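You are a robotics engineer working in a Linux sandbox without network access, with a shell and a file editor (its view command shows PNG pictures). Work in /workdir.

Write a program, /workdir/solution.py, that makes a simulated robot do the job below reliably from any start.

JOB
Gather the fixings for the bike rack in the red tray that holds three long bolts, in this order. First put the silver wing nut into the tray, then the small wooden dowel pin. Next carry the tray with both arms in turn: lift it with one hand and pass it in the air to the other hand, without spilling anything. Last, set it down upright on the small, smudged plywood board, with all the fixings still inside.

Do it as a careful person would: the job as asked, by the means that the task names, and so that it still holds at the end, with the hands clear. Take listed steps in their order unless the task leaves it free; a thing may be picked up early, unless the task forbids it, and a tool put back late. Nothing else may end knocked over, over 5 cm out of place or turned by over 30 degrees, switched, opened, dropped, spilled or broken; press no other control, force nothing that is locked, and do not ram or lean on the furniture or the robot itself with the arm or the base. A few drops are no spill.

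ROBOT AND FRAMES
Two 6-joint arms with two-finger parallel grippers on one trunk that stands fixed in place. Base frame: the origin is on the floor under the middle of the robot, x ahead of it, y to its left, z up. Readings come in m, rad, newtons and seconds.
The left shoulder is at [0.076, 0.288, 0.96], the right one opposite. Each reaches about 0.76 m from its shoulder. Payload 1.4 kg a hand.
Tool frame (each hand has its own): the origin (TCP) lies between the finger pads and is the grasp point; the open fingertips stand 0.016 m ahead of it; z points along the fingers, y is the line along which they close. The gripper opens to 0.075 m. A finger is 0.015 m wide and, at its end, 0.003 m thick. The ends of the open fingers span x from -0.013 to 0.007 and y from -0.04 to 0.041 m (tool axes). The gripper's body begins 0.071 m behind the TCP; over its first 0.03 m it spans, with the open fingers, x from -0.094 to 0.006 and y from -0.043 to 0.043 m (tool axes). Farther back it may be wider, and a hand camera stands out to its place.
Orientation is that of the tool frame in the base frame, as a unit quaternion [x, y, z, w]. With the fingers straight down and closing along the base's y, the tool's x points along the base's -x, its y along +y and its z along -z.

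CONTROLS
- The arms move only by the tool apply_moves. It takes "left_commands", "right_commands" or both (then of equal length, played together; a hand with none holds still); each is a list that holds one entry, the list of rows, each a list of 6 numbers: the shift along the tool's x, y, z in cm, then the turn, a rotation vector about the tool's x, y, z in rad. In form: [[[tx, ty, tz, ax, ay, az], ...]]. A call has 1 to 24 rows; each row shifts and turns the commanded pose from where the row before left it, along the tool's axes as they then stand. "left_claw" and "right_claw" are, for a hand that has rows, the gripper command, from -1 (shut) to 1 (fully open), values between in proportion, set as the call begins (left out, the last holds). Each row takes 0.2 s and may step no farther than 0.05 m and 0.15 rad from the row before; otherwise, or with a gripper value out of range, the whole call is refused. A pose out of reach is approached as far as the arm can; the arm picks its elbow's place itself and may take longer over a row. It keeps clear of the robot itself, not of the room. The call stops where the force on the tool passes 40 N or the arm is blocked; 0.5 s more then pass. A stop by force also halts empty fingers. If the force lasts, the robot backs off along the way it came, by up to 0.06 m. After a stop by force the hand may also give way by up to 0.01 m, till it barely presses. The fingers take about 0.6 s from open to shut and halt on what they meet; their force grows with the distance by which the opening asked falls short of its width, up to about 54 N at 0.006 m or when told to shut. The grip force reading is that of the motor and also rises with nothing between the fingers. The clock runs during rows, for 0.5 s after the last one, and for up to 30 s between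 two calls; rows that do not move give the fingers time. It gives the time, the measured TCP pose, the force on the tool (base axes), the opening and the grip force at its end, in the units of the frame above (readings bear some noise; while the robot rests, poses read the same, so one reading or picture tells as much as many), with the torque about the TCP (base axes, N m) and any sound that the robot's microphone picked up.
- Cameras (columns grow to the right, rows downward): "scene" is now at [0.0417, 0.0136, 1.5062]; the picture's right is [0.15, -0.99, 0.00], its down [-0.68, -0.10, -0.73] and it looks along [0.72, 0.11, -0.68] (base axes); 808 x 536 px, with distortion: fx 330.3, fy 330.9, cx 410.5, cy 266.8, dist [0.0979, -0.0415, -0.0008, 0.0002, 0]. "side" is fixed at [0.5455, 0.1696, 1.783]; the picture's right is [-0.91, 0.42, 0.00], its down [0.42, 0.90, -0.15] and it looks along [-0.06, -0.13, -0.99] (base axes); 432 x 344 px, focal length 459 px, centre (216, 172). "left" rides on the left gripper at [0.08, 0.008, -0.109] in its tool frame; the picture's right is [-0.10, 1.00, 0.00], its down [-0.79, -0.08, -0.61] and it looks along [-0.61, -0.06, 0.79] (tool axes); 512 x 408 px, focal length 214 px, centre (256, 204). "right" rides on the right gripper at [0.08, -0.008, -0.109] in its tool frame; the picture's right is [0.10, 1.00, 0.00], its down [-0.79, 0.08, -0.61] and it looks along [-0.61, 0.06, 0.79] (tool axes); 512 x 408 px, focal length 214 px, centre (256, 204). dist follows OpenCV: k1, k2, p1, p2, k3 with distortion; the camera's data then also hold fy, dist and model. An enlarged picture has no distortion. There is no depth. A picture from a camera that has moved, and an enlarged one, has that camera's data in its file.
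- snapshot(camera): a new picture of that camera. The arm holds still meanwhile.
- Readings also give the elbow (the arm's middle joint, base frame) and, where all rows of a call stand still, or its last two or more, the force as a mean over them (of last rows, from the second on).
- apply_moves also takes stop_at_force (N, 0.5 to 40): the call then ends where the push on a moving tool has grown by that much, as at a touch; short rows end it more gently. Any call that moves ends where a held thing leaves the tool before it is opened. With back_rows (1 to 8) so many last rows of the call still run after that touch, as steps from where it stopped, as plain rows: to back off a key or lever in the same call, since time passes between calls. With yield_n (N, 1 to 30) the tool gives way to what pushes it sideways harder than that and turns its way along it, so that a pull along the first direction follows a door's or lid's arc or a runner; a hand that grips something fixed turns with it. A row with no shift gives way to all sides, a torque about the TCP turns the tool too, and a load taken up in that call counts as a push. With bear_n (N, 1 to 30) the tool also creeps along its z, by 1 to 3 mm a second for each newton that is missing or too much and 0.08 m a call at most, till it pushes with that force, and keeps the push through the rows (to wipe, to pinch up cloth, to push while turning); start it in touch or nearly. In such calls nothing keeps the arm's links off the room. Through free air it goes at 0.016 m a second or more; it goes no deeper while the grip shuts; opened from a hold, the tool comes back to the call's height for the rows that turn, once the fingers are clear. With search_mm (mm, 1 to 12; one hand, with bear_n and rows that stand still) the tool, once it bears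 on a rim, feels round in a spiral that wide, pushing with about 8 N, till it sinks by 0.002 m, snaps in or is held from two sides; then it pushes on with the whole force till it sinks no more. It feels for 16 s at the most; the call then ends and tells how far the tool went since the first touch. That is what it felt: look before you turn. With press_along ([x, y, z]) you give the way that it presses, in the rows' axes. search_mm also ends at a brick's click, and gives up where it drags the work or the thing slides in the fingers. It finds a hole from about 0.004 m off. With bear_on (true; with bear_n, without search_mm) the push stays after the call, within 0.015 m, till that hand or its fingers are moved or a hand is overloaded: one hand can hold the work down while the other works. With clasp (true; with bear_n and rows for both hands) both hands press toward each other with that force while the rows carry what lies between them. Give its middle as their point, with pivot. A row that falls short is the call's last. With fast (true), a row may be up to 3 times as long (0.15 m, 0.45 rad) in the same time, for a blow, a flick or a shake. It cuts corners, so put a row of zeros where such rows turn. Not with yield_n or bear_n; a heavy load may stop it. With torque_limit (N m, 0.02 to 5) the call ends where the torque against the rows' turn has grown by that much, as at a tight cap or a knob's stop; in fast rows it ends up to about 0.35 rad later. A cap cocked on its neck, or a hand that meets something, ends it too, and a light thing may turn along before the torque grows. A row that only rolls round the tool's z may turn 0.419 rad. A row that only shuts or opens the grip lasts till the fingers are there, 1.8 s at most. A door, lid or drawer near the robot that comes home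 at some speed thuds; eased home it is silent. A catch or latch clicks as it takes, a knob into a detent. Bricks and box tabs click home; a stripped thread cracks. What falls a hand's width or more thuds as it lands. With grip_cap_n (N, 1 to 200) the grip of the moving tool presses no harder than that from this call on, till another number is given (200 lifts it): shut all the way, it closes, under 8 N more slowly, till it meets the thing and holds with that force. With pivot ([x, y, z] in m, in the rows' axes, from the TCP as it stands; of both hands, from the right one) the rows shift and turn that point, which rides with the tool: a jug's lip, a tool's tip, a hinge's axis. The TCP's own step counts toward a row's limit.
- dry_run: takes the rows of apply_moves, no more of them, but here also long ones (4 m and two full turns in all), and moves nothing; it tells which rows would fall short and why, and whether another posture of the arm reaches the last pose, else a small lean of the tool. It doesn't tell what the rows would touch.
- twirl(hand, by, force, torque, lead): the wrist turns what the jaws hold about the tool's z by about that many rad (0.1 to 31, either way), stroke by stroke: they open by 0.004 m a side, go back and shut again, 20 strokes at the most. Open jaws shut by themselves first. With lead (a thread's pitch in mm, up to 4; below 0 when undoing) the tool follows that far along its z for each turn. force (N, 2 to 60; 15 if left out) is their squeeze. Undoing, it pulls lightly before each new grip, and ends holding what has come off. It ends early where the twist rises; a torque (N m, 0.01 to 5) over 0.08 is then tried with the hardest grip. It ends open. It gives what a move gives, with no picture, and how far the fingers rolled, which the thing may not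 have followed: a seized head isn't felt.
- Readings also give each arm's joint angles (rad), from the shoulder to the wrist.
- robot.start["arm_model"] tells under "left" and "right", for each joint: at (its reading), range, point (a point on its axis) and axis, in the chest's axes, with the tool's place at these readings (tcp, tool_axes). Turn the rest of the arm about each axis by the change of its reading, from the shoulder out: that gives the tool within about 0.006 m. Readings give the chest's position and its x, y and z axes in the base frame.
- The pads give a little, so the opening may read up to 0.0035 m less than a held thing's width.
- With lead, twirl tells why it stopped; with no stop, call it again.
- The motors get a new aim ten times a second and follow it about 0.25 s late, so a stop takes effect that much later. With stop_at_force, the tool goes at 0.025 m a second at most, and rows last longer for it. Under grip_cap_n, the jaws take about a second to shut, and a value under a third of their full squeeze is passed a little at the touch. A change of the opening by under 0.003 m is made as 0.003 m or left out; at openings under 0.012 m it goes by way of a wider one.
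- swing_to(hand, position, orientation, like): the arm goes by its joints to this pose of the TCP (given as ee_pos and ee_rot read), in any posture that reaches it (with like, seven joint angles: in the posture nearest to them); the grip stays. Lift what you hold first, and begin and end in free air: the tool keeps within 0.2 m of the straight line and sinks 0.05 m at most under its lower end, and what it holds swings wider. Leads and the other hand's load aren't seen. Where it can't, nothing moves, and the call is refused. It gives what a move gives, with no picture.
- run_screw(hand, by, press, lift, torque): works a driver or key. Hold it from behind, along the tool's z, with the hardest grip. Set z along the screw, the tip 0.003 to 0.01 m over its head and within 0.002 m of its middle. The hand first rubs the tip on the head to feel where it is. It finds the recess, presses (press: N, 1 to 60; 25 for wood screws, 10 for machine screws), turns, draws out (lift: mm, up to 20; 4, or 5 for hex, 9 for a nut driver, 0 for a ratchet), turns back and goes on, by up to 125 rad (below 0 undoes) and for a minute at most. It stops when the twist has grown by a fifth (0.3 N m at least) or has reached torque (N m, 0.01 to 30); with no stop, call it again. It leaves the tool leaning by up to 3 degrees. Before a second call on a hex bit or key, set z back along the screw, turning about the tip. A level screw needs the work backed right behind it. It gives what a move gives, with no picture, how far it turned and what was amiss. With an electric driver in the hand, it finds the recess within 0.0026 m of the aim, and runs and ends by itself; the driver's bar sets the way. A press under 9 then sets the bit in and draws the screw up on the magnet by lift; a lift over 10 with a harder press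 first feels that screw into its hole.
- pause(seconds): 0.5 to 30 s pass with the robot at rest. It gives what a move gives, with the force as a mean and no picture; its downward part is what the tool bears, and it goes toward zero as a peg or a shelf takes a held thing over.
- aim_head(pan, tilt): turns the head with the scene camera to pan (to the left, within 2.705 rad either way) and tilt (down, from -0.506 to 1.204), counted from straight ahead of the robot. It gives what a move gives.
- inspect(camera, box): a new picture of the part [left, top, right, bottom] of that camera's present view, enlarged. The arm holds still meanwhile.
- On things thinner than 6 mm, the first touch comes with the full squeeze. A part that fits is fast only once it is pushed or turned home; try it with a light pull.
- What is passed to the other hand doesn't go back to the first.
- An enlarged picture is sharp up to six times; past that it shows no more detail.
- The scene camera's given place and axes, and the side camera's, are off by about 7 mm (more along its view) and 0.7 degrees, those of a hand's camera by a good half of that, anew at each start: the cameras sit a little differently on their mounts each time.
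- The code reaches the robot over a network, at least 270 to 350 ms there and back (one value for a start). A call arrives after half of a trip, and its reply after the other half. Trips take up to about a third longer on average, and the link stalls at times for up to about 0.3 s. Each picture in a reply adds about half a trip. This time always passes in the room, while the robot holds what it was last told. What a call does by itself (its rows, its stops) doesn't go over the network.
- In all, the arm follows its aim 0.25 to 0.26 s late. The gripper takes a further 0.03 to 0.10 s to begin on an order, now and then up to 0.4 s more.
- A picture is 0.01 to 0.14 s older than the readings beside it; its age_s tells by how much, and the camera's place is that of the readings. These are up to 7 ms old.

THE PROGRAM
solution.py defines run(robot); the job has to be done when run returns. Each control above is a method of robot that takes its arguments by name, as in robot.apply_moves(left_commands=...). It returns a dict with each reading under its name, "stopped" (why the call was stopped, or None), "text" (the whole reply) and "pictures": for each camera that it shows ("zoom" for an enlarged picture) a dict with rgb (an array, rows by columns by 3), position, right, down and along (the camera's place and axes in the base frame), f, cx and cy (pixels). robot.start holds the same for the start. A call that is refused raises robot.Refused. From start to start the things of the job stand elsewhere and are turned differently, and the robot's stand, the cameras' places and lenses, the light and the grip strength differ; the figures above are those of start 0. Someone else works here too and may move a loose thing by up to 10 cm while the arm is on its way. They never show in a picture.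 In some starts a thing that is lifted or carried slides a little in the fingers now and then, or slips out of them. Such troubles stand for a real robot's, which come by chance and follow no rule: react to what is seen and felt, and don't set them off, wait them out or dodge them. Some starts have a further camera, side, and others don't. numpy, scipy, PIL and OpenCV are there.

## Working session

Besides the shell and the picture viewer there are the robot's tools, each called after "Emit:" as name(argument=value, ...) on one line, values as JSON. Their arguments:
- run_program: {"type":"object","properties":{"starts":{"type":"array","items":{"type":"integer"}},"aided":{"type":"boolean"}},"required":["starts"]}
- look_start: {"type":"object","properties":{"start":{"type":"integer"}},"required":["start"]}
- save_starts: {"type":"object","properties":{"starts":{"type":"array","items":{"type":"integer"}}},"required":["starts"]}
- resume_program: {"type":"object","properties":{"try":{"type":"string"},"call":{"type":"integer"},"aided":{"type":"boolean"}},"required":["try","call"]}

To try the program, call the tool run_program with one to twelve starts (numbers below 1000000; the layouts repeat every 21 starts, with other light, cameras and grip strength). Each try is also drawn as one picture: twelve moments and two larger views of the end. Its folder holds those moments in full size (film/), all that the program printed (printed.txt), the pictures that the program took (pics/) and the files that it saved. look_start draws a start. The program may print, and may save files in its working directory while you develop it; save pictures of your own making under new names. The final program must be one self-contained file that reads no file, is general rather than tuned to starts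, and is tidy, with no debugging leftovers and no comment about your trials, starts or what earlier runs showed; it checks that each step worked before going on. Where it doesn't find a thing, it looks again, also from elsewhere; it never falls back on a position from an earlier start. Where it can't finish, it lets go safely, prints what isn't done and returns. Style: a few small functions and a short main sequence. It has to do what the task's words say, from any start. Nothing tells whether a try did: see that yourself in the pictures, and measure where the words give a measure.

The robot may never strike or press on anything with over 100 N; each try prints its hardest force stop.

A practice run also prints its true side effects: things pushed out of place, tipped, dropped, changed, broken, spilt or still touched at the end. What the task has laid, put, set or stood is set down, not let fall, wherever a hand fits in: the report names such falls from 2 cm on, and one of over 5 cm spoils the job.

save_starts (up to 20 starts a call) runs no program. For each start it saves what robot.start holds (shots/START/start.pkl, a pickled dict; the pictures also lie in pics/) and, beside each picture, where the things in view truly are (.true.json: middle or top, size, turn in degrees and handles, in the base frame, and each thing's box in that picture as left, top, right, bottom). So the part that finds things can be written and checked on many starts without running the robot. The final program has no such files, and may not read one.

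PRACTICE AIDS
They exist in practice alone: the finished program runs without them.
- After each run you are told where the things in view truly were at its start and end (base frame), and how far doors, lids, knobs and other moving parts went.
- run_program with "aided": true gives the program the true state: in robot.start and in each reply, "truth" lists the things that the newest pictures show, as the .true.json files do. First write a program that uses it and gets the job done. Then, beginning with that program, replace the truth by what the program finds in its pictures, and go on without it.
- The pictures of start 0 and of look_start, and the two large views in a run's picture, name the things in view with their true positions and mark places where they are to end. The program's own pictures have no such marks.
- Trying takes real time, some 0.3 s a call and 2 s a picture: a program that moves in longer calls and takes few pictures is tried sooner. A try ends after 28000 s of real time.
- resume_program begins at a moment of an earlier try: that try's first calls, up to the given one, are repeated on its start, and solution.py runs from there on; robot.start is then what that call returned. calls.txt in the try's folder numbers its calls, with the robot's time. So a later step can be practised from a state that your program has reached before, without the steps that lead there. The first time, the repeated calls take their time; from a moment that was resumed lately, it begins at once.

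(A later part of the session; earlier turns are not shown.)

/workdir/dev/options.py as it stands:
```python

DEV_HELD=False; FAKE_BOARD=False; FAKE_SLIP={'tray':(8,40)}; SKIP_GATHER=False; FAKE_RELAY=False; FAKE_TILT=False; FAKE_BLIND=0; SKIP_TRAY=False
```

```bash
cd /workdir; wc -l src/*.py; cat build.sh; cat src/1_head.py src/2_vision.py
```

```text
  115 src/1_head.py
  234 src/2_vision.py
   61 src/3_chain.py
  146 src/4_arm.py
  147 src/5_cell.py
  115 src/6_plan.py
  253 src/7_job.py
 1071 total
#!/bin/sh
cd /workdir; cat src/[1-9]_*.py > final.py
if [ "$1" = clean ]; then cp final.py solution.py; else cat final.py dev/options.py dev/hook.py > solution.py; fi
python3 -c "import solution" && wc -l final.py
"""Put the wing nut and the dowel pin into the red tray, hand the tray over in the air, set it on the board.

The head camera finds things on the bench. Each hand then looks for itself, since its readings are some
millimetres and degrees off, and goes down in small steps till it arrives or feels a touch.
"""
from dataclasses import dataclass

import cv2
import numpy as np
from scipy.optimize import least_squares
from scipy.spatial.transform import Rotation

UP = np.array([0.0, 0.0, 1.0])
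BENCH = 0.762                       # height of the bench top
BOARD_TOP = BENCH + 0.018
WORK_MIDDLE, WORK_HALF = np.array([0.56, 0.0, BENCH]), np.array([0.23, 0.49])
HOVER = 0.09                        # a hand looks and travels this far over its goal
CARRY = 0.06                        # the tray travels this far over the bench and the board
OPEN, AJAR = 0.075, 0.032           # finger openings
GENTLE, FIRM = 20, 200              # limits on the fingers' squeeze
FAIR, GOOD, SURE = 0.66, 0.75, 0.8  # how well a thing has to match its pattern
TOUCH = 6.0                         # upward force that is more than the joints' friction explains
TRIES = 5


class Setback(Exception):
    """A step did not work."""


def require(condition, complaint):
    if not condition:
        raise Setback(complaint)


# ---------------------------------------------------------------- geometry

def unit(v):
    return v / np.linalg.norm(v, axis=-1, keepdims=True)


def dot(a, b):
    return np.sum(a * b, axis=-1)


def wrap(angle, period=2 * np.pi):
    return (angle + period / 2) % period - period / 2


def grid(*axes):
    """All combinations of the given values, one flat array per axis."""
    return [a.ravel() for a in np.meshgrid(*axes, indexing="ij")]


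def points(x, y, z):
    return np.stack(np.broadcast_arrays(x, y, z), -1).astype(float)


def mirrored(quarter):
    """The points with their mirror images in x and y."""
    return np.unique(np.vstack([np.multiply(quarter, [x, y, 1]) for x in (1, -1) for y in (1, -1)]), axis=0)


def rectangle(length, width, z, count):
    along = (np.arange(count) + 0.5) / count / 2
    return mirrored(np.r_[points(length * along, width / 2, z), points(length / 2, width * along, z)])


def rounded(length, width, z, radius):
    arc = np.linspace(0, np.pi / 2, 4)
    return mirrored(points(length / 2 - radius * (1 - np.cos(arc)), width / 2 - radius * (1 - np.sin(arc)), z))


def turn(vector):
    vector = np.asarray(vector, float)
    return Rotation.from_rotvec(vector.reshape(-1, 3)).as_matrix().reshape(vector.shape + (3,))


def frame(position=(0, 0, 0), axes=np.eye(3)):
    position, axes = np.asarray(position, float), np.asarray(axes, float)
    pose = np.zeros(np.broadcast_shapes(position.shape[:-1], axes.shape[:-2]) + (4, 4))
    pose[..., :3, :3], pose[..., :3, 3], pose[..., 3, 3] = axes, position, 1
    return pose


def level(position, yaw):
    return frame(position, turn(np.multiply.outer(yaw, UP)))


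def carry(pose, local):
    return local @ np.swapaxes(pose[..., :3, :3], -1, -2) + pose[..., None, :3, 3]


def yaw_of(pose):
    return np.arctan2(pose[1, 0], pose[0, 0])


def tilt_of(pose):
    return np.arccos(min(pose[2, 2], 1.0))


def apart(a, b):
    """Level distance between two poses."""
    return np.linalg.norm((a - b)[:2, 3])


def hand_axes(yaw, lean=0.0, roll=0.0):
    """Fingers down with the camera behind, heading along yaw; leaned forward, then rolled about the heading."""
    yaw, lean, roll = np.broadcast_arrays(*(np.asarray(a, float)[..., None] for a in (yaw, lean, roll)))
    return turn(yaw * UP) @ turn(roll * [1, 0, 0]) @ turn(lean * [0, -1, 0]) @ np.diag([-1.0, 1.0, -1.0])


def backed(hand, height):
    """The hand's pose drawn up by height, in the plane between its fingers."""
    way = UP - hand[..., 2:3, 1] * hand[..., :3, 1]
    return frame(height * way / way[..., 2:]) @ hand


# ---------------------------------------------------------------- seeing

@dataclass(eq=False)
class Kind:
    """How a kind of thing looks."""
    name: str
    size: tuple         # length, width, height
    tone: tuple         # weights of log R, G and B under which it stands out from what is round it
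    contrast: float     # by how much it does
    step: float         # grid on which to search for it
    on: np.ndarray      # points on it
    off: np.ndarray     # points beside it


def finger_outline(margin):
    """Points round a fingertip as its own camera sees it, margin (mm) outside its edge."""
    back = np.array([2.0, 5.0, 10.0])
    return np.r_[points([-1.5, -3, -5, -8], -1.5 - margin, 0), points(margin, [-0.7, 0, 0.7], 0),
                 points(-back, 1.2 + 0.8 * back + margin * (0.8 + 0.22 * back), 0)] / 1000


TRAY = Kind("red tray", (0.166, 0.116, 0.04), (1, -1, 0), 0.5, 0.008,
            rectangle(0.145, 0.095, 0.033, 3), rectangle(0.2, 0.15, 0.025, 3))
BOARD = Kind("plywood board", (0.14, 0.09, 0.018), (-1, 1.3, 0), 0.18, 0.005,
             np.r_[rectangle(0.136, 0.086, 0.018, 2), rectangle(0.126, 0.076, 0.018, 3)],
             np.r_[rectangle(0.144, 0.094, 0.018, 2), rectangle(0.154, 0.104, 0.018, 3)])
NUT = Kind("wing nut", (0.038, 0.012, 0.019), (-1, 0, 0.9), 0.15, 0.002,
           mirrored(points([4.6, 2, 0, 9, 13, 16, 17.5], [2, 4.6, 5, 0, 0, 0, 0], [10, 10, 9.5, 13, 16, 17.5, 18])) / 1000,
           mirrored(points([0, 11, 18, 24, 28], [12, 9, 7, 0, 4], [8, 12, 16, 18, 18])) / 1000)
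ON_SIDE = frame([0, 0.0087, 0.0091], turn([2.0, 0, 0]))     # a toppled wing nut rests on its hub and both wing tips
TOPPLED = Kind("toppled wing nut", (0.038, 0.022, 0.015), (-1, 0, 0.75), 0.18, 0.002,
               carry(ON_SIDE, mirrored(points([0, 4, 0, 9, 13, 16], 0, [2, 5, 8, 12, 15, 17])) / 1000),
               mirrored(points([0, 14, 25], [19, 17, 7], 4)) / 1000)
DOWEL = Kind("dowel pin", (0.04, 0.01, 0.01), (0, 1.5, -0.5), 0.3, 0.002,
             mirrored(points([0, 6, 12, 17], [0, 2, 0, 2], 7)) / 1000,
             mirrored(points([0, 14, 24, 28], [8, 8, 2, 0], 6)) / 1000)
FIXINGS = NUT, DOWEL
FINGER = Kind("fingertip", (0.015, 0.003, 0.016), (-1, 0, 0), 0.6, 0.0006,
              np.r_[finger_outline(-0.4), finger_outline(-1)], np.r_[finger_outline(0.4), finger_outline(1.2)])
FINGER_TIP = np.array([0.006, 0.0388, 0.0145])      # of the open hand, in the tool frame
TRAY_HULL = np.r_[rounded(0.1665, 0.1165, 0.0395, 0.011), rounded(0.1665, 0.1165, 0.0375, 0.011),
                  rounded(0.1485, 0.0985, 0.0005, 0.0075)]
HUE = (-1, 1, 0)                                    # tone that tells the bench from most other things
HALF_TURN, FULL_TURN = np.radians(np.arange(0, 180, 12)), np.radians(np.arange(0, 360, 15))


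class View:
    """A picture and where it was taken from; correction moves the camera."""

    def __init__(self, picture, correction=np.eye(4)):
        axes = Rotation.from_matrix(np.array([picture["right"], picture["down"], picture["along"]]).T)
        self.picture, self.correction = picture, correction
        self.pose = correction @ frame(picture["position"], axes.as_matrix())
        f, cx, cy = picture["f"], picture["cx"] - 0.5, picture["cy"] - 0.5
        self.matrix = np.array([[f, 0, cx], [0, f, cy], [0, 0, 1]]) @ np.linalg.inv(self.pose)[:3]
        self.log = np.log(cv2.GaussianBlur(picture["rgb"].astype(np.float32), (0, 0), 0.8) + 4)

    def moved(self, correction):
        return View(self.picture, correction @ self.correction)

    def pixel(self, spots):
        seen = spots @ self.matrix[:, :3].T + self.matrix[:, 3]
        return seen[..., :2] / np.maximum(seen[..., 2:], 1e-3)

    def tone(self, weights):
        return self.log @ np.float32(weights)

    def from_above(self, image, middle, half, step):
        """The image on a level grid round middle; x runs down the rows, y along them."""
        count = np.round(np.broadcast_to(half, 2) / step).astype(int)
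        x, y, z = middle - np.r_[count * step, 0]
        warp = self.matrix @ np.array([[0, step, x], [step, 0, y], [0, 0, z], [0, 0, 1]])
        return cv2.warpPerspective(image, warp, (2 * count[::-1] + 1).tolist(), borderMode=cv2.BORDER_REPLICATE,
                                   flags=cv2.INTER_LINEAR | cv2.WARP_INVERSE_MAP)


def grown(mask, by):
    return cv2.dilate(np.float32(mask), np.ones((2 * by + 1, 2 * by + 1)))


def match(view, kind, middle, half, step, yaws):
    """How well the kind's pattern fits the picture (1 at best), for each yaw and each place of a level grid."""
    image, scores = view.tone(kind.tone) / kind.contrast, []
    for pose in level(middle, yaws):
        on, off = (np.array([view.from_above(image, spot, half, step) for spot in carry(pose, spots)])
                   for spots in (kind.on, kind.off))
        ground = np.sort(off, 0)[len(off) // 2]
        stray = np.clip(np.maximum(off - ground - 0.15, (ground - off) / 3 - 0.3), 0, 1)
        scores.append(np.clip(on - ground, -1, 1).mean(0) - 1.5 * stray.mean(0))
    return np.array(scores)


def placings(scores, yaws, step):
    """The yaw, x and y that go with each of the scores."""
    return np.array(grid(yaws, *(step * (np.arange(count) - count // 2) for count in scores.shape[1:])))


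def search(view, kind, middle, half, allowed=1.0, yaws=HALF_TURN):
    """Score and pose of the best match on the level of middle, within half of it: first coarsely, then finely."""
    coarse = match(view, kind, middle, half, kind.step, yaws) * allowed
    yaw, x, y = placings(coarse, yaws, kind.step)[:, coarse.argmax()]
    middle, yaws, step = middle + [x, y, 0], yaw + (yaws - yaws.mean()) / 7, kind.step / 4
    fine = match(view, kind, middle, 10 * step, step, yaws)
    yaw, x, y = np.average(placings(fine, yaws, step), 1, weights=np.exp((fine.ravel() - fine.max()) / 0.02))
    return fine.max(), level(middle + [x, y, 0], yaw)


def recognise(view, kind, middle, half, allowed):
    """Matches for a thing. Fixings count only where allowed and outside the tray; a toppled wing nut counts for less."""
    if kind not in FIXINGS:
        return [search(view, kind, middle, half)]
    red = view.from_above(np.float32(tray_mask(view) > 0), middle, half, kind.step)
    allowed = allowed & (cv2.blur(red, (19, 19)) < 0.55)
    matches = [search(view, kind, middle, half, allowed)]
    if kind is NUT:
        score, pose = search(view, TOPPLED, middle, half, allowed, FULL_TURN)
        matches.append((score - 0.1, pose))
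    return matches


def nut_parts():
    """Corners of the wing nut's convex parts: a tapered hub and two oval wings that rise outward."""
    circle = np.exp(2j * np.pi * np.arange(16) / 16)
    oval = (9.5 * circle.real + 3j * circle.imag) * np.exp(0.65j) + 10.8 + 13.2j
    hub = [points(radius * circle.real, radius * circle.imag, z) for radius, z in ((6.3, 0), (5.5, 10))]
    wings = [[points(end * oval.real, y, oval.imag) for y in (-1, 1)] for end in (1, -1)]
    return [np.vstack(part) / 1000 for part in (hub, *wings)]


def silhouette(view, parts, pose, middle, step):
    """A thing made of convex parts as it would show in view.from_above round middle."""
    size, camera = 64, view.pose[:3, 3] - middle
    shape = np.zeros((2 * size + 1, 2 * size + 1), np.uint8)
    for part in parts:
        rays = carry(pose, part) - view.pose[:3, 3]
        corners = (camera - rays * camera[2] / rays[:, 2:])[:, 1::-1] / step + size
        cv2.fillConvexPoly(shape, cv2.convexHull(np.int32(16 * corners)), 255, cv2.LINE_AA, 4)
    return np.float32(shape) / 255


def best_cover(evidence, shapes, step, pull=0.0):
    """Which of the shapes covers most evidence, and at what shift; pull draws toward the middle shape, unshifted."""
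    covers = np.array([cv2.matchTemplate(np.float32(evidence), np.float32(shape), cv2.TM_CCORR) for shape in shapes])
    index, x, y = grid(*(np.arange(count) - count // 2 for count in covers.shape))
    best = np.argmax(covers.ravel() - pull * np.linalg.norm([index, x, y], axis=0))
    return index[best] + len(shapes) // 2, step * points(x[best], y[best], 0)


def fit_nut(view, rough):
    """The place and yaw near rough at which the wing nut's silhouette, standing or toppled, fits best."""
    step, middle, parts = 0.0005, rough[:3, 3] + 0.01 * UP, nut_parts()
    grey = view.from_above(view.tone(TOPPLED.tone), middle, 0.052, step)
    grey = cv2.morphologyEx(grey, cv2.MORPH_TOPHAT, np.ones((45, 45)))
    grey -= np.median(grey)
    evidence = np.clip(grey / (0.4 * max(np.percentile(grey[64:-64, 64:-64], 95), 0.01)) - 1, -1, 1)
    standing = level(rough[:3, 3], np.radians(np.arange(0, 180, 4)))
    poses = np.r_[standing, level(rough[:3, 3], np.radians(np.arange(0, 360, 8))) @ ON_SIDE]
    shapes = [silhouette(view, parts, pose, middle, step) for pose in poses]
    best, shift = best_cover(evidence, [shape - (grown(shape, 8) - grown(shape, 4)) / 2 for shape in shapes], step)
    return level(rough[:3, 3] + shift, yaw_of(poses[best]))


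def slopes(image):
    """An image's slopes along its two axes, and their size."""
    slope = np.dstack(np.gradient(cv2.GaussianBlur(np.float32(image), (0, 0), 1)))
    return np.dstack([slope, np.linalg.norm(slope, axis=2)])


def follow_board(before, now, board):
    """The board's pose by what now shows of its edges; the tray and the robot may hide most of them.

    Before is an earlier view from the same place, which tells the bench's colour and the edges of other things.
    """
    step, middle = 0.002, board[:3, 3] + BOARD.size[2] * UP
    yaws = yaw_of(board) + np.radians(np.arange(-45, 46, 3))
    top = mirrored([np.multiply(BOARD.size, [0.5, 0.5, 1])])
    shapes = [silhouette(now, [top], pose, middle, step) for pose in level(board[:3, 3], yaws)]
    was, seen = (view.from_above(view.log, middle, 0.25, step) for view in (before, now))
    colour = seen - np.median(before.from_above(before.log, WORK_MIDDLE, WORK_HALF / 2, 0.01), (0, 1))
    hidden = (colour @ HUE < -0.25) | (colour @ (0, 1, -1) < -0.27) | (colour[..., 0] < -1.1)
    others = (slopes(was @ BOARD.tone)[..., 2] > 0.016) & (grown(np.pad(shapes[len(yaws) // 2], 61), 9) == 0)
    slope = slopes(seen @ BOARD.tone)
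    evidence = slope * slope[..., 2:] / np.maximum(slope[..., 2:], 0.03) ** 2
    evidence[..., 2] = -0.25
    evidence[np.maximum(grown(hidden, 3), grown(others, 1)) > 0] = 0
    best, shift = best_cover(evidence, [slopes(shape) for shape in shapes], step, pull=0.12)
    return level(board[:3, 3] + shift, yaws[best])


def tray_mask(view):
    """1 on red, -1 off it, and not a number where the robot's dark grey hides things."""
    redness = view.tone(TRAY.tone)
    red = np.clip((redness - np.clip(np.percentile(redness, 30), 0.15, 0.5) - 0.42) / 0.3, -1, 1)
    shade = np.percentile(view.log[..., 0], 70) - view.log[..., 0]
    red[(shade > np.where(view.tone((1, 0, -1)) < 0.7, 0.5, 1.1)) & (red < 0.3)] = np.nan
    return red


def tray_outline(view, pose):
    """Points of the tray, about evenly spaced, that form its outline in this view."""
    corners = TRAY_HULL[cv2.convexHull(np.float32(view.pixel(carry(pose, TRAY_HULL))), returnPoints=False)[:, 0]]
    return np.vstack([np.linspace(a, b, int(np.linalg.norm(b - a) / 0.004) + 1, endpoint=False)
                      for a, b in zip(corners, np.roll(corners, -1, 0))])


def fit_tray(view, pose, pivot, shift, tilt):
    """Move the tray's pose till its outline lies on the red region's edge; give the share that fits and the pose.

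    The pose is thought to be off by about shift, and by about tilt round pivot. One that fits already is kept.
    """
    def moved(x):
        return frame(pivot + x[:3] * shift, turn(x[3:] * tilt)) @ frame(-pivot) @ pose

    def border(x, reach):
        spots = tray_outline(view, moved(x))
        outline = view.pixel(carry(moved(x), spots))
        outward = unit(np.roll(outline, -1, 0) - outline)[:, ::-1] * [1, -1]
        across = outline[:, None] + np.linspace(-reach, reach, 41)[:, None] * outward[:, None]
        offset = reach * cv2.remap(red, np.float32(across), None, cv2.INTER_LINEAR, borderValue=np.nan).mean(1)
        return spots, outline + offset[:, None] * outward, outward, np.abs(offset)

    def misfit(x, reach, spots, edge, outward):
        return np.r_[np.arcsinh(dot(view.pixel(carry(moved(x), spots)) - edge, outward) * 4 / reach), x / 2]

    red, x = tray_mask(view), np.zeros(6)
    millimetre = 0.001 * view.picture["f"] / np.linalg.norm((view.pose - pose)[:3, 3])
    for reach in millimetre * np.array([30, 30, 20, 14, 10, 7, 5, 4, 4]):
        *found, offset = border(x, reach)
        seen = offset < max(0.8 * reach, 8 * millimetre)
        x = least_squares(misfit, x, args=(reach, *(column[seen] for column in found))).x
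    before, after = (np.mean(border(part * x, 4 * millimetre)[-1] < 1.5 * millimetre) for part in (0, 1))
    return (after, moved(x)) if after > before + 0.08 else (before, pose)
```

```bash
cd /workdir; cat src/3_chain.py src/4_arm.py src/5_cell.py
```

```text
# ---------------------------------------------------------------- moving

def angle_about(axis, a, b):
    return np.arctan2(dot(axis, np.cross(a, b)), dot(a, b) - dot(a, axis) * dot(b, axis))


class Reach:
    """Closed-form inverse kinematics of one arm, from the robot's model of it."""

    def __init__(self, model, chest):
        joints = [0, 1, 3, 4, 5, 6]
        self.rest, self.limits = np.array(model["at"])[joints], np.array(model["range"])[joints]
        self.points, self.axes = np.array(model["point"])[joints] + chest, unit(np.array(model["axis"])[joints])
        self.tool = frame(np.add(model["tcp"], chest), Rotation.from_matrix(np.array(model["tool_axes"]).T).as_matrix())
        self.wrist = self.points[5] + self.axes[5] * dot(self.points[4] - self.points[5], self.axes[5])
        self.base = self.points[0]

    def room(self, pose):
        """How far tool poses are from a joint's limit (rad) or from full stretch (eighths of a metre)."""
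        moved = pose @ np.linalg.inv(self.tool)
        axes = moved[..., :3, :3]
        wrist = axes @ self.wrist + moved[..., :3, 3] - self.base
        ahead = np.cross(self.axes[1], UP)
        q1 = angle_about(self.axes[0], ahead, wrist)
        first = turn(q1[..., None] * self.axes[0])
        pitch_axis, roll_axis = first @ self.axes[1], axes @ self.axes[5]
        side = np.sign(dot(np.cross(self.axes[1], self.axes[5]), self.axes[4]))
        yaw_axis = side * unit(np.cross(pitch_axis, roll_axis))
        pitch = angle_about(pitch_axis, first @ self.axes[4], yaw_axis)
        q5 = angle_about(yaw_axis, turn(pitch[..., None] * pitch_axis) @ first @ self.axes[5], roll_axis)
        q6 = angle_about(roll_axis, yaw_axis, axes @ self.axes[4])
        shoulder, elbow, fourth, centre = (complex(dot(p - self.base, ahead), p[2] - self.base[2])
                                           for p in (*self.points[1:4], self.wrist))
        goal = np.hypot(wrist[..., 0], wrist[..., 1]) + 1j * wrist[..., 2]
        goal = goal - (centre - fourth) * np.exp(-1j * pitch) - shoulder
        upper, fore = elbow - shoulder, fourth - elbow
        bend = np.arccos(np.clip((abs(goal) ** 2 - abs(upper) ** 2 - abs(fore) ** 2) / (2 * abs(upper * fore)), -1, 1))
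        q2 = np.angle(upper * (abs(upper) + abs(fore) * np.exp(-1j * bend)) / goal)
        q3 = bend + np.angle(fore / upper)
        joints = wrap(self.rest + np.stack([q1, q2, q3, pitch - q2 - q3, q5, q6], -1))
        room = np.minimum(joints - self.limits[:, 0], self.limits[:, 1] - joints).min(-1)
        return np.minimum(room, 8 * (abs(upper) + abs(fore) - abs(goal)))

    def arc(self, start, goal, shares):
        """Poses at these shares of the way from start to goal, swinging round the shoulder."""
        ends = []
        for pose in (start, goal):
            x, y, z = pose[:3, 3] - self.base
            bearing = np.arctan2(y, x)
            angles = Rotation.from_matrix(turn(-bearing * UP) @ pose[:3, :3] @ hand_axes(0)).as_euler("YXZ")
            ends.append([bearing, np.hypot(x, y), z, *angles])
        bearing, radius, z, *angles = (ends[0] + np.outer(shares, np.subtract(ends[1], ends[0]))).T
        axes = Rotation.from_euler("YXZ", np.transpose(angles)).as_matrix() @ hand_axes(0)
        return level(self.base, bearing) @ frame(points(radius, 0, z), axes)


def rows_between(poses):
    steps = np.linalg.inv(poses[:-1]) @ poses[1:]
    return np.c_[100 * steps[:, :3, 3], Rotation.from_matrix(steps[:, :3, :3]).as_rotvec()]


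class Arm:
    """One arm. Its poses are the readings, corrected by what its camera and its touches have shown."""

    def __init__(self, robot, readings, name, side):
        self.robot, self.name, self.side = robot, name, side
        self.readings = readings                            # the latest ones, shared by both arms
        self.reach = Reach(robot.start["arm_model"][name], np.array(robot.start["chest position"]))
        self.shift, self.twist = np.zeros(3), np.eye(3)     # from the reading to the true pose
        self.mount = None       # how far the camera sits from its given place
        self.load = None        # the kind of thing held
        self.hold = None        # the hand's pose in the frame of that thing
        self.refuge = None      # the hand's pose for putting that thing down if need be

    @property
    def reading(self):
        return frame(self.readings[self.name + "_ee_pos"], Rotation.from_quat(self.readings[self.name + "_ee_rot"]).as_matrix())

    @property
    def pose(self):
        return frame(self.reading[:3, 3] + self.shift, self.twist @ self.reading[:3, :3])

    @property
    def load_pose(self):
        return self.pose @ np.linalg.inv(self.hold)

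    @property
    def opening(self):
        return self.readings[self.name + "_opening"]

    def as_read(self, pose):
        return frame(pose[..., :3, 3] - self.shift, self.twist.T @ pose[..., :3, :3])

    def room(self, poses):
        return self.reach.room(self.as_read(poses))

    def send(self, rows, **options):
        self.readings.update(self.robot.apply_moves(**{self.name + "_commands": [rows.tolist()]}, **options))
        if self.load and (self.opening < 0.0008 or "left the tool" in str(self.readings["stopped"])):
            lost, self.load = self.load, None
            raise Setback(f"the {lost.name} slipped out of the {self.name} hand")
        require(not self.readings["stopped"], f"the {self.name} arm stopped: {self.readings['stopped']}")

    def grip(self, opening, squeeze=FIRM):
        self.load = None
        self.send(np.zeros((1, 6)), grip_cap_n=squeeze, **{self.name + "_claw": min(2 * opening / OPEN - 1, 1.0)})

    def step(self, goal):
        """One smooth move from the measured pose toward goal; the joints' friction may leave it short."""
        ends = self.reading, self.as_read(goal)
        rows = rows_between(self.reach.arc(*ends, np.linspace(0, 1, 11)))
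        effort = max(np.linalg.norm(rows[:, :3], axis=1).max() / 4.5, np.linalg.norm(rows[:, 3:], axis=1).max() / 0.14)
        time = np.linspace(0, 1, int(effort * (30 if self.load is TRAY else 16)) + 2)
        rows = rows_between(self.reach.arc(*ends, time ** 2 * (3 - 2 * time)))
        for part in np.array_split(rows, (len(rows) + 23) // 24):
            self.send(part)

    def move(self, goal):
        """Go to goal through free air; with the tray in stages, so that it keeps its height."""
        if self.load is TRAY:
            stages = int(apart(self.pose, goal) / 0.04) + 1
            for pose in self.reach.arc(self.pose, goal, np.arange(stages + 1) / stages)[1:-1]:
                self.step(pose)
        for _ in range(3):
            self.step(goal)
            error = np.linalg.norm((self.pose - goal)[:3, 3])
            require(error < 0.065, f"the {self.name} arm is held up")
            if error < 0.006:
                break

    def creep(self, goal, height):
        """Go up or down in small steps to that height over goal, or down till a touch; gives the height reached."""
        now = self.pose[2, 3] - goal[2, 3]
        way = np.sign(height - now)
        for _ in range(50):
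            if way * (height - now) < 0.002:
                return now
            self.step(backed(goal, now + np.clip(height - now, -0.006, 0.006)))
            now = self.pose[2, 3] - goal[2, 3]
            if way < 0 and self.readings[self.name + "_ft_force"][2] > TOUCH:
                self.step(frame(0.008 * UP) @ self.pose)
                return now
        raise Setback(f"the {self.name} arm is held up")

    def rise(self, height, gently=0.0):
        """Draw the hand up to that height, or as far as it reaches; the first part gently."""
        start = self.pose
        lifts = [lift for lift in np.arange(0, height - start[2, 3], 0.005) if self.room(backed(start, lift)) > 0.02]
        if len(lifts) > 2:
            self.creep(start, min(gently, lifts[-1]))
            if lifts[-1] > gently:
                self.move(backed(start, lifts[-1]))

    def park(self):
        """Go up and aside, out of the head camera's view of the bench."""
        aside = frame([0.3, 0.52 * self.side, 1.0], hand_axes(0.6 * self.side, 0.3))
        if apart(self.pose, aside) > 0.05:
            self.rise(BENCH + HOVER)
            self.move(aside)

    def look(self):
        self.readings.update(self.robot.snapshot(camera=self.name))
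        return View(self.readings["pictures"][self.name], self.pose @ frame(self.mount) @ np.linalg.inv(self.reading))

    def fingers(self, view):
        """Mask of the hand's own fingers in its camera's view."""
        mask = np.zeros(view.log.shape[:2], np.uint8)
        for side in (1, -1):
            finger = points(0.003, side * (self.opening / 2 + np.array([0.002, 0.012])), [0.012, -0.04])
            cv2.polylines(mask, [np.int32(view.pixel(carry(self.pose, finger)))], False, 1, 18)
        return mask

    def find_mount(self):
        """Work out from the open fingertips where the camera sits; if they don't show well, try elsewhere."""
        self.grip(OPEN)
        for x, y in ((0.34, 0.3), (0.42, 0.22), (0.42, 0.34), (0.46, 0.14), (None, None)):
            picture = self.robot.inspect(camera=self.name, box=[156, 90, 356, 250])["pictures"]["zoom"]
            view, flip = View(picture, np.linalg.inv(self.reading)), np.diag([1, -1, 1, 1])
            (score, one), (other_score, other) = (search(v, FINGER, FINGER_TIP, 0.012, yaws=np.zeros(1))
                                                  for v in (view, view.moved(flip)))
            one, other, camera = one[:3, 3], (flip @ other)[:3, 3], view.pose[:3, 3]
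            if min(score, other_score) > 0.7 and abs(one[0] - other[0]) < 0.0015:
                scale = 2 * FINGER_TIP[1] / (one[1] - other[1])
                self.mount = FINGER_TIP * [1, 0, 1] + scale * (camera - (one + other) / 2) - camera
                return
            require(x, f"the {self.name} camera doesn't show its fingertips")
            self.move(frame([x, y * self.side, 0.95], hand_axes(0, 0.2)))

    def correct(self, true):
        """Take this as the hand's true pose."""
        shift, twist = (true - self.reading)[:3, 3], true[:3, :3] @ self.reading[:3, :3].T
        require(np.linalg.norm(shift) < 0.05 and Rotation.from_matrix(twist).magnitude() < 0.22,
                "the tray isn't where it was")
        self.shift, self.twist = shift, twist

    def see_tray(self, guess, shift, tilt):
        """The hand's pose in the tray's frame as its camera shows it; guess is off by about shift and tilt."""
        view = self.look().moved(np.linalg.inv(self.pose))
        share, seen = fit_tray(view, np.linalg.inv(guess), np.zeros(3), shift, tilt)
        require(share > 0.25, f"the {self.name} camera doesn't show the tray where it was")
        return np.linalg.inv(seen)

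    def align(self, tray):
        """Correct the readings by how the hand's camera sees the tray, whose pose is known."""
        self.correct(tray @ self.see_tray(np.linalg.inv(tray) @ self.pose, 0.01, 0.02))


class Cell:
    """The robot and what it knows of the bench."""

    def __init__(self, robot):
        self.robot = robot
        readings = dict(robot.start)
        self.arms = [Arm(robot, readings, "left", 1), Arm(robot, readings, "right", -1)]
        self.place = {}         # pose of each thing, at the middle of its underside
        self.eyes = {}          # whole view of each fixed camera
        self.depth_fix = None   # how the head camera is off along its view
        self.overview = self.bare = self.contents = None
        self.before = {}        # the tray's contents before each fixing went in
        self.receiver = None    # the arm to which the tray has been passed
        self.setbacks = 0

    def zoom(self, middle, half, camera="scene"):
        if camera not in self.eyes:
            self.eyes[camera] = View(self.robot.snapshot(camera=camera)["pictures"][camera])
        corners = self.eyes[camera].pixel(middle + mirrored([[*np.broadcast_to(half, 2), 0]]))
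        corners = np.clip(corners, 0, self.eyes[camera].log.shape[1::-1])
        box = np.r_[corners.min(0), corners.max(0)].astype(int).tolist()
        view = View(self.robot.inspect(camera=camera, box=box)["pictures"]["zoom"])
        return view.moved(self.depth_fix) if camera == "scene" and self.depth_fix is not None else view

    def survey(self):
        """With the arms aside, see where the bench is bare, where the tray stands and what is in it."""
        for arm in self.arms:
            require(not arm.load, f"the {arm.name} hand is still full")
            arm.park()
        self.overview = self.zoom(WORK_MIDDLE, WORK_HALF + 0.03)
        hue = self.overview.tone(HUE)
        hue -= np.percentile(self.overview.from_above(hue, WORK_MIDDLE, WORK_HALF / 2, 0.004), 45)
        self.bare = cv2.blur(np.float32(np.abs(hue) < 0.07), (45, 45))
        rough = self.find(TRAY)
        view = self.zoom(rough[:3, 3] + 0.02 * UP, 0.13)
        share, tray = fit_tray(view, rough, rough[:3, 3], 0.02, np.array([0.02, 0.02, 0.1]))
        require(share > 0.5, "the tray doesn't show as standing upright")
        self.contents = tray_contents(view, tray)
        if self.depth_fix is None:
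            self.depth_fix = frame(view.pose[:3, 2] * (BENCH - tray[2, 3]) / view.pose[2, 2])
            self.overview, tray = self.overview.moved(self.depth_fix), self.depth_fix @ tray
        if tilt_of(tray) < 0.08:
            base = BOARD_TOP if BOARD in self.place and apart(tray, self.place[BOARD]) < 0.07 else BENCH
            ray = (tray - view.pose)[:3, 3]
            tray = level(tray[:3, 3] + ray * (base - tray[2, 3]) / ray[2], yaw_of(tray))
        self.place[TRAY] = tray

    def looks(self, kind):
        """Ever more thorough rounds of looking, each a list of views with the middle and half size of their zones."""
        def zones(rows, columns):
            half = WORK_HALF / [rows, columns]
            x, y = grid(np.arange(1 - rows, rows, 2), np.arange(1 - columns, columns, 2))
            return [(middle, half + 0.005) for middle in WORK_MIDDLE + points(x * half[0], y * half[1], 0)]

        def zoomed(rows, columns, camera="scene"):
            return [(self.zoom(middle, half + kind.size[0] / 2, camera), middle, half) for middle, half in zones(rows, columns)]

        def from_hand(middle, half):
            arm = self.arms[int(middle[1] < 0)]
            self.arms[int(middle[1] >= 0)].park()
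            arm.move(frame([min(middle[0] - 0.05, 0.47), middle[1], 0.93], hand_axes(0, 0.15)))
            return arm.look(), middle, half

        yield zoomed(1, 2) if kind in FIXINGS else [(self.overview, WORK_MIDDLE, WORK_HALF)]
        yield zoomed(2, 4)
        if "side" in self.robot.start["pictures"]:
            yield zoomed(1, 2, "side")
        views = [from_hand(*zone) for zone in zones(2, 4)]
        for arm in self.arms:
            arm.park()
        yield views

    def matches(self, kind, views):
        """The matches in the views of a round of looking."""
        found = []
        for view, middle, half in views:
            found += recognise(view, kind, middle, half, self.overview.from_above(self.bare, middle, half, kind.step) > 0.4)
        return found

    def note(self, kind, matches, least):
        """Note the best of the matches if it is good enough; tells whether it is."""
        score, pose = max(matches, key=lambda entry: entry[0])
        if score > least:
            self.place[kind] = pose
        return score > least

    def find(self, kind):
        """Look ever more thoroughly till there is a good match; failing that, take a fair one."""
        matches = []
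        for views in self.looks(kind):
            matches += self.matches(kind, views)
            if self.note(kind, matches, GOOD):
                break
        require(self.note(kind, matches, FAIR), f"the {kind.name} is nowhere to be seen")
        return self.place[kind]

    def glance(self, kind, least=FAIR):
        """One look for a thing that may be hidden or gone; tells whether it was seen."""
        return self.note(kind, self.matches(kind, next(self.looks(kind))), least)

    def sight(self, arm, kind, within):
        """Locate a fixing anew with the hand's camera; gives the line of sight to it, scaled to rise by one."""
        view, middle = arm.look(), self.place[kind][:3, 3]
        allowed = view.from_above(arm.fingers(view), middle, within, kind.step) == 0
        require(self.note(kind, recognise(view, kind, middle, within, allowed), 0.55),
                f"the {kind.name} is no longer where it was")
        if kind is NUT:
            self.place[kind] = fit_nut(view, self.place[kind])
        line = (view.pose - self.place[kind])[:3, 3] - kind.size[2] / 2 * UP
        return line / line[2]

    def board_has_moved(self):
        """Look whether the board is still in its place, and note the new one if it isn't."""
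        board = self.place[BOARD]
        seen = follow_board(self.overview, self.zoom(board[:3, 3], 0.22), board)
        if apart(seen, board) > 0.014:
            self.place[BOARD] = seen
        return self.place[BOARD] is seen

    def track(self, arm, guess, tilt, least):
        """Correct the arm by where the head camera sees the held tray, if at least that share of its outline shows."""
        view = self.zoom(guess[:3, 3] + 0.02 * UP, 0.14)
        share, tray = fit_tray(view, guess, arm.pose[:3, 3], np.array([0.006, 0.006, 0.0003]), np.array(tilt))
        if share > least:
            arm.correct(tray @ arm.hold)
        self.place[TRAY] = arm.load_pose
        return self.place[TRAY]

    def watch(self, arm):
        """See how the carried tray sits in the hand, and where it is."""
        arm.hold = arm.see_tray(arm.hold, 0.003, np.array([0.1, 0.008, 0.1]))
        return self.track(arm, arm.load_pose, 0.02, 0.6)

    def see_landed(self, arm):
        """See where the tray is, now that it is known to stand level on the board."""
        guess = level([*arm.load_pose[:2, 3], BOARD_TOP], yaw_of(arm.load_pose))
        return self.track(arm, guess, [0.001, 0.001, 0.03], 0.3)


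def tray_contents(view, tray):
    """Map of what isn't red on the tray's floor, in square millimetres."""
    red = np.nan_to_num(tray_mask(view), nan=-1)
    middle = carry(tray, np.array([0.012 * UP]))[0]
    local = view.moved(np.linalg.inv(level(middle, wrap(yaw_of(tray), np.pi))))
    return np.uint8(local.from_above(red, np.zeros(3), (0.066, 0.041), 0.001) < 0)
```

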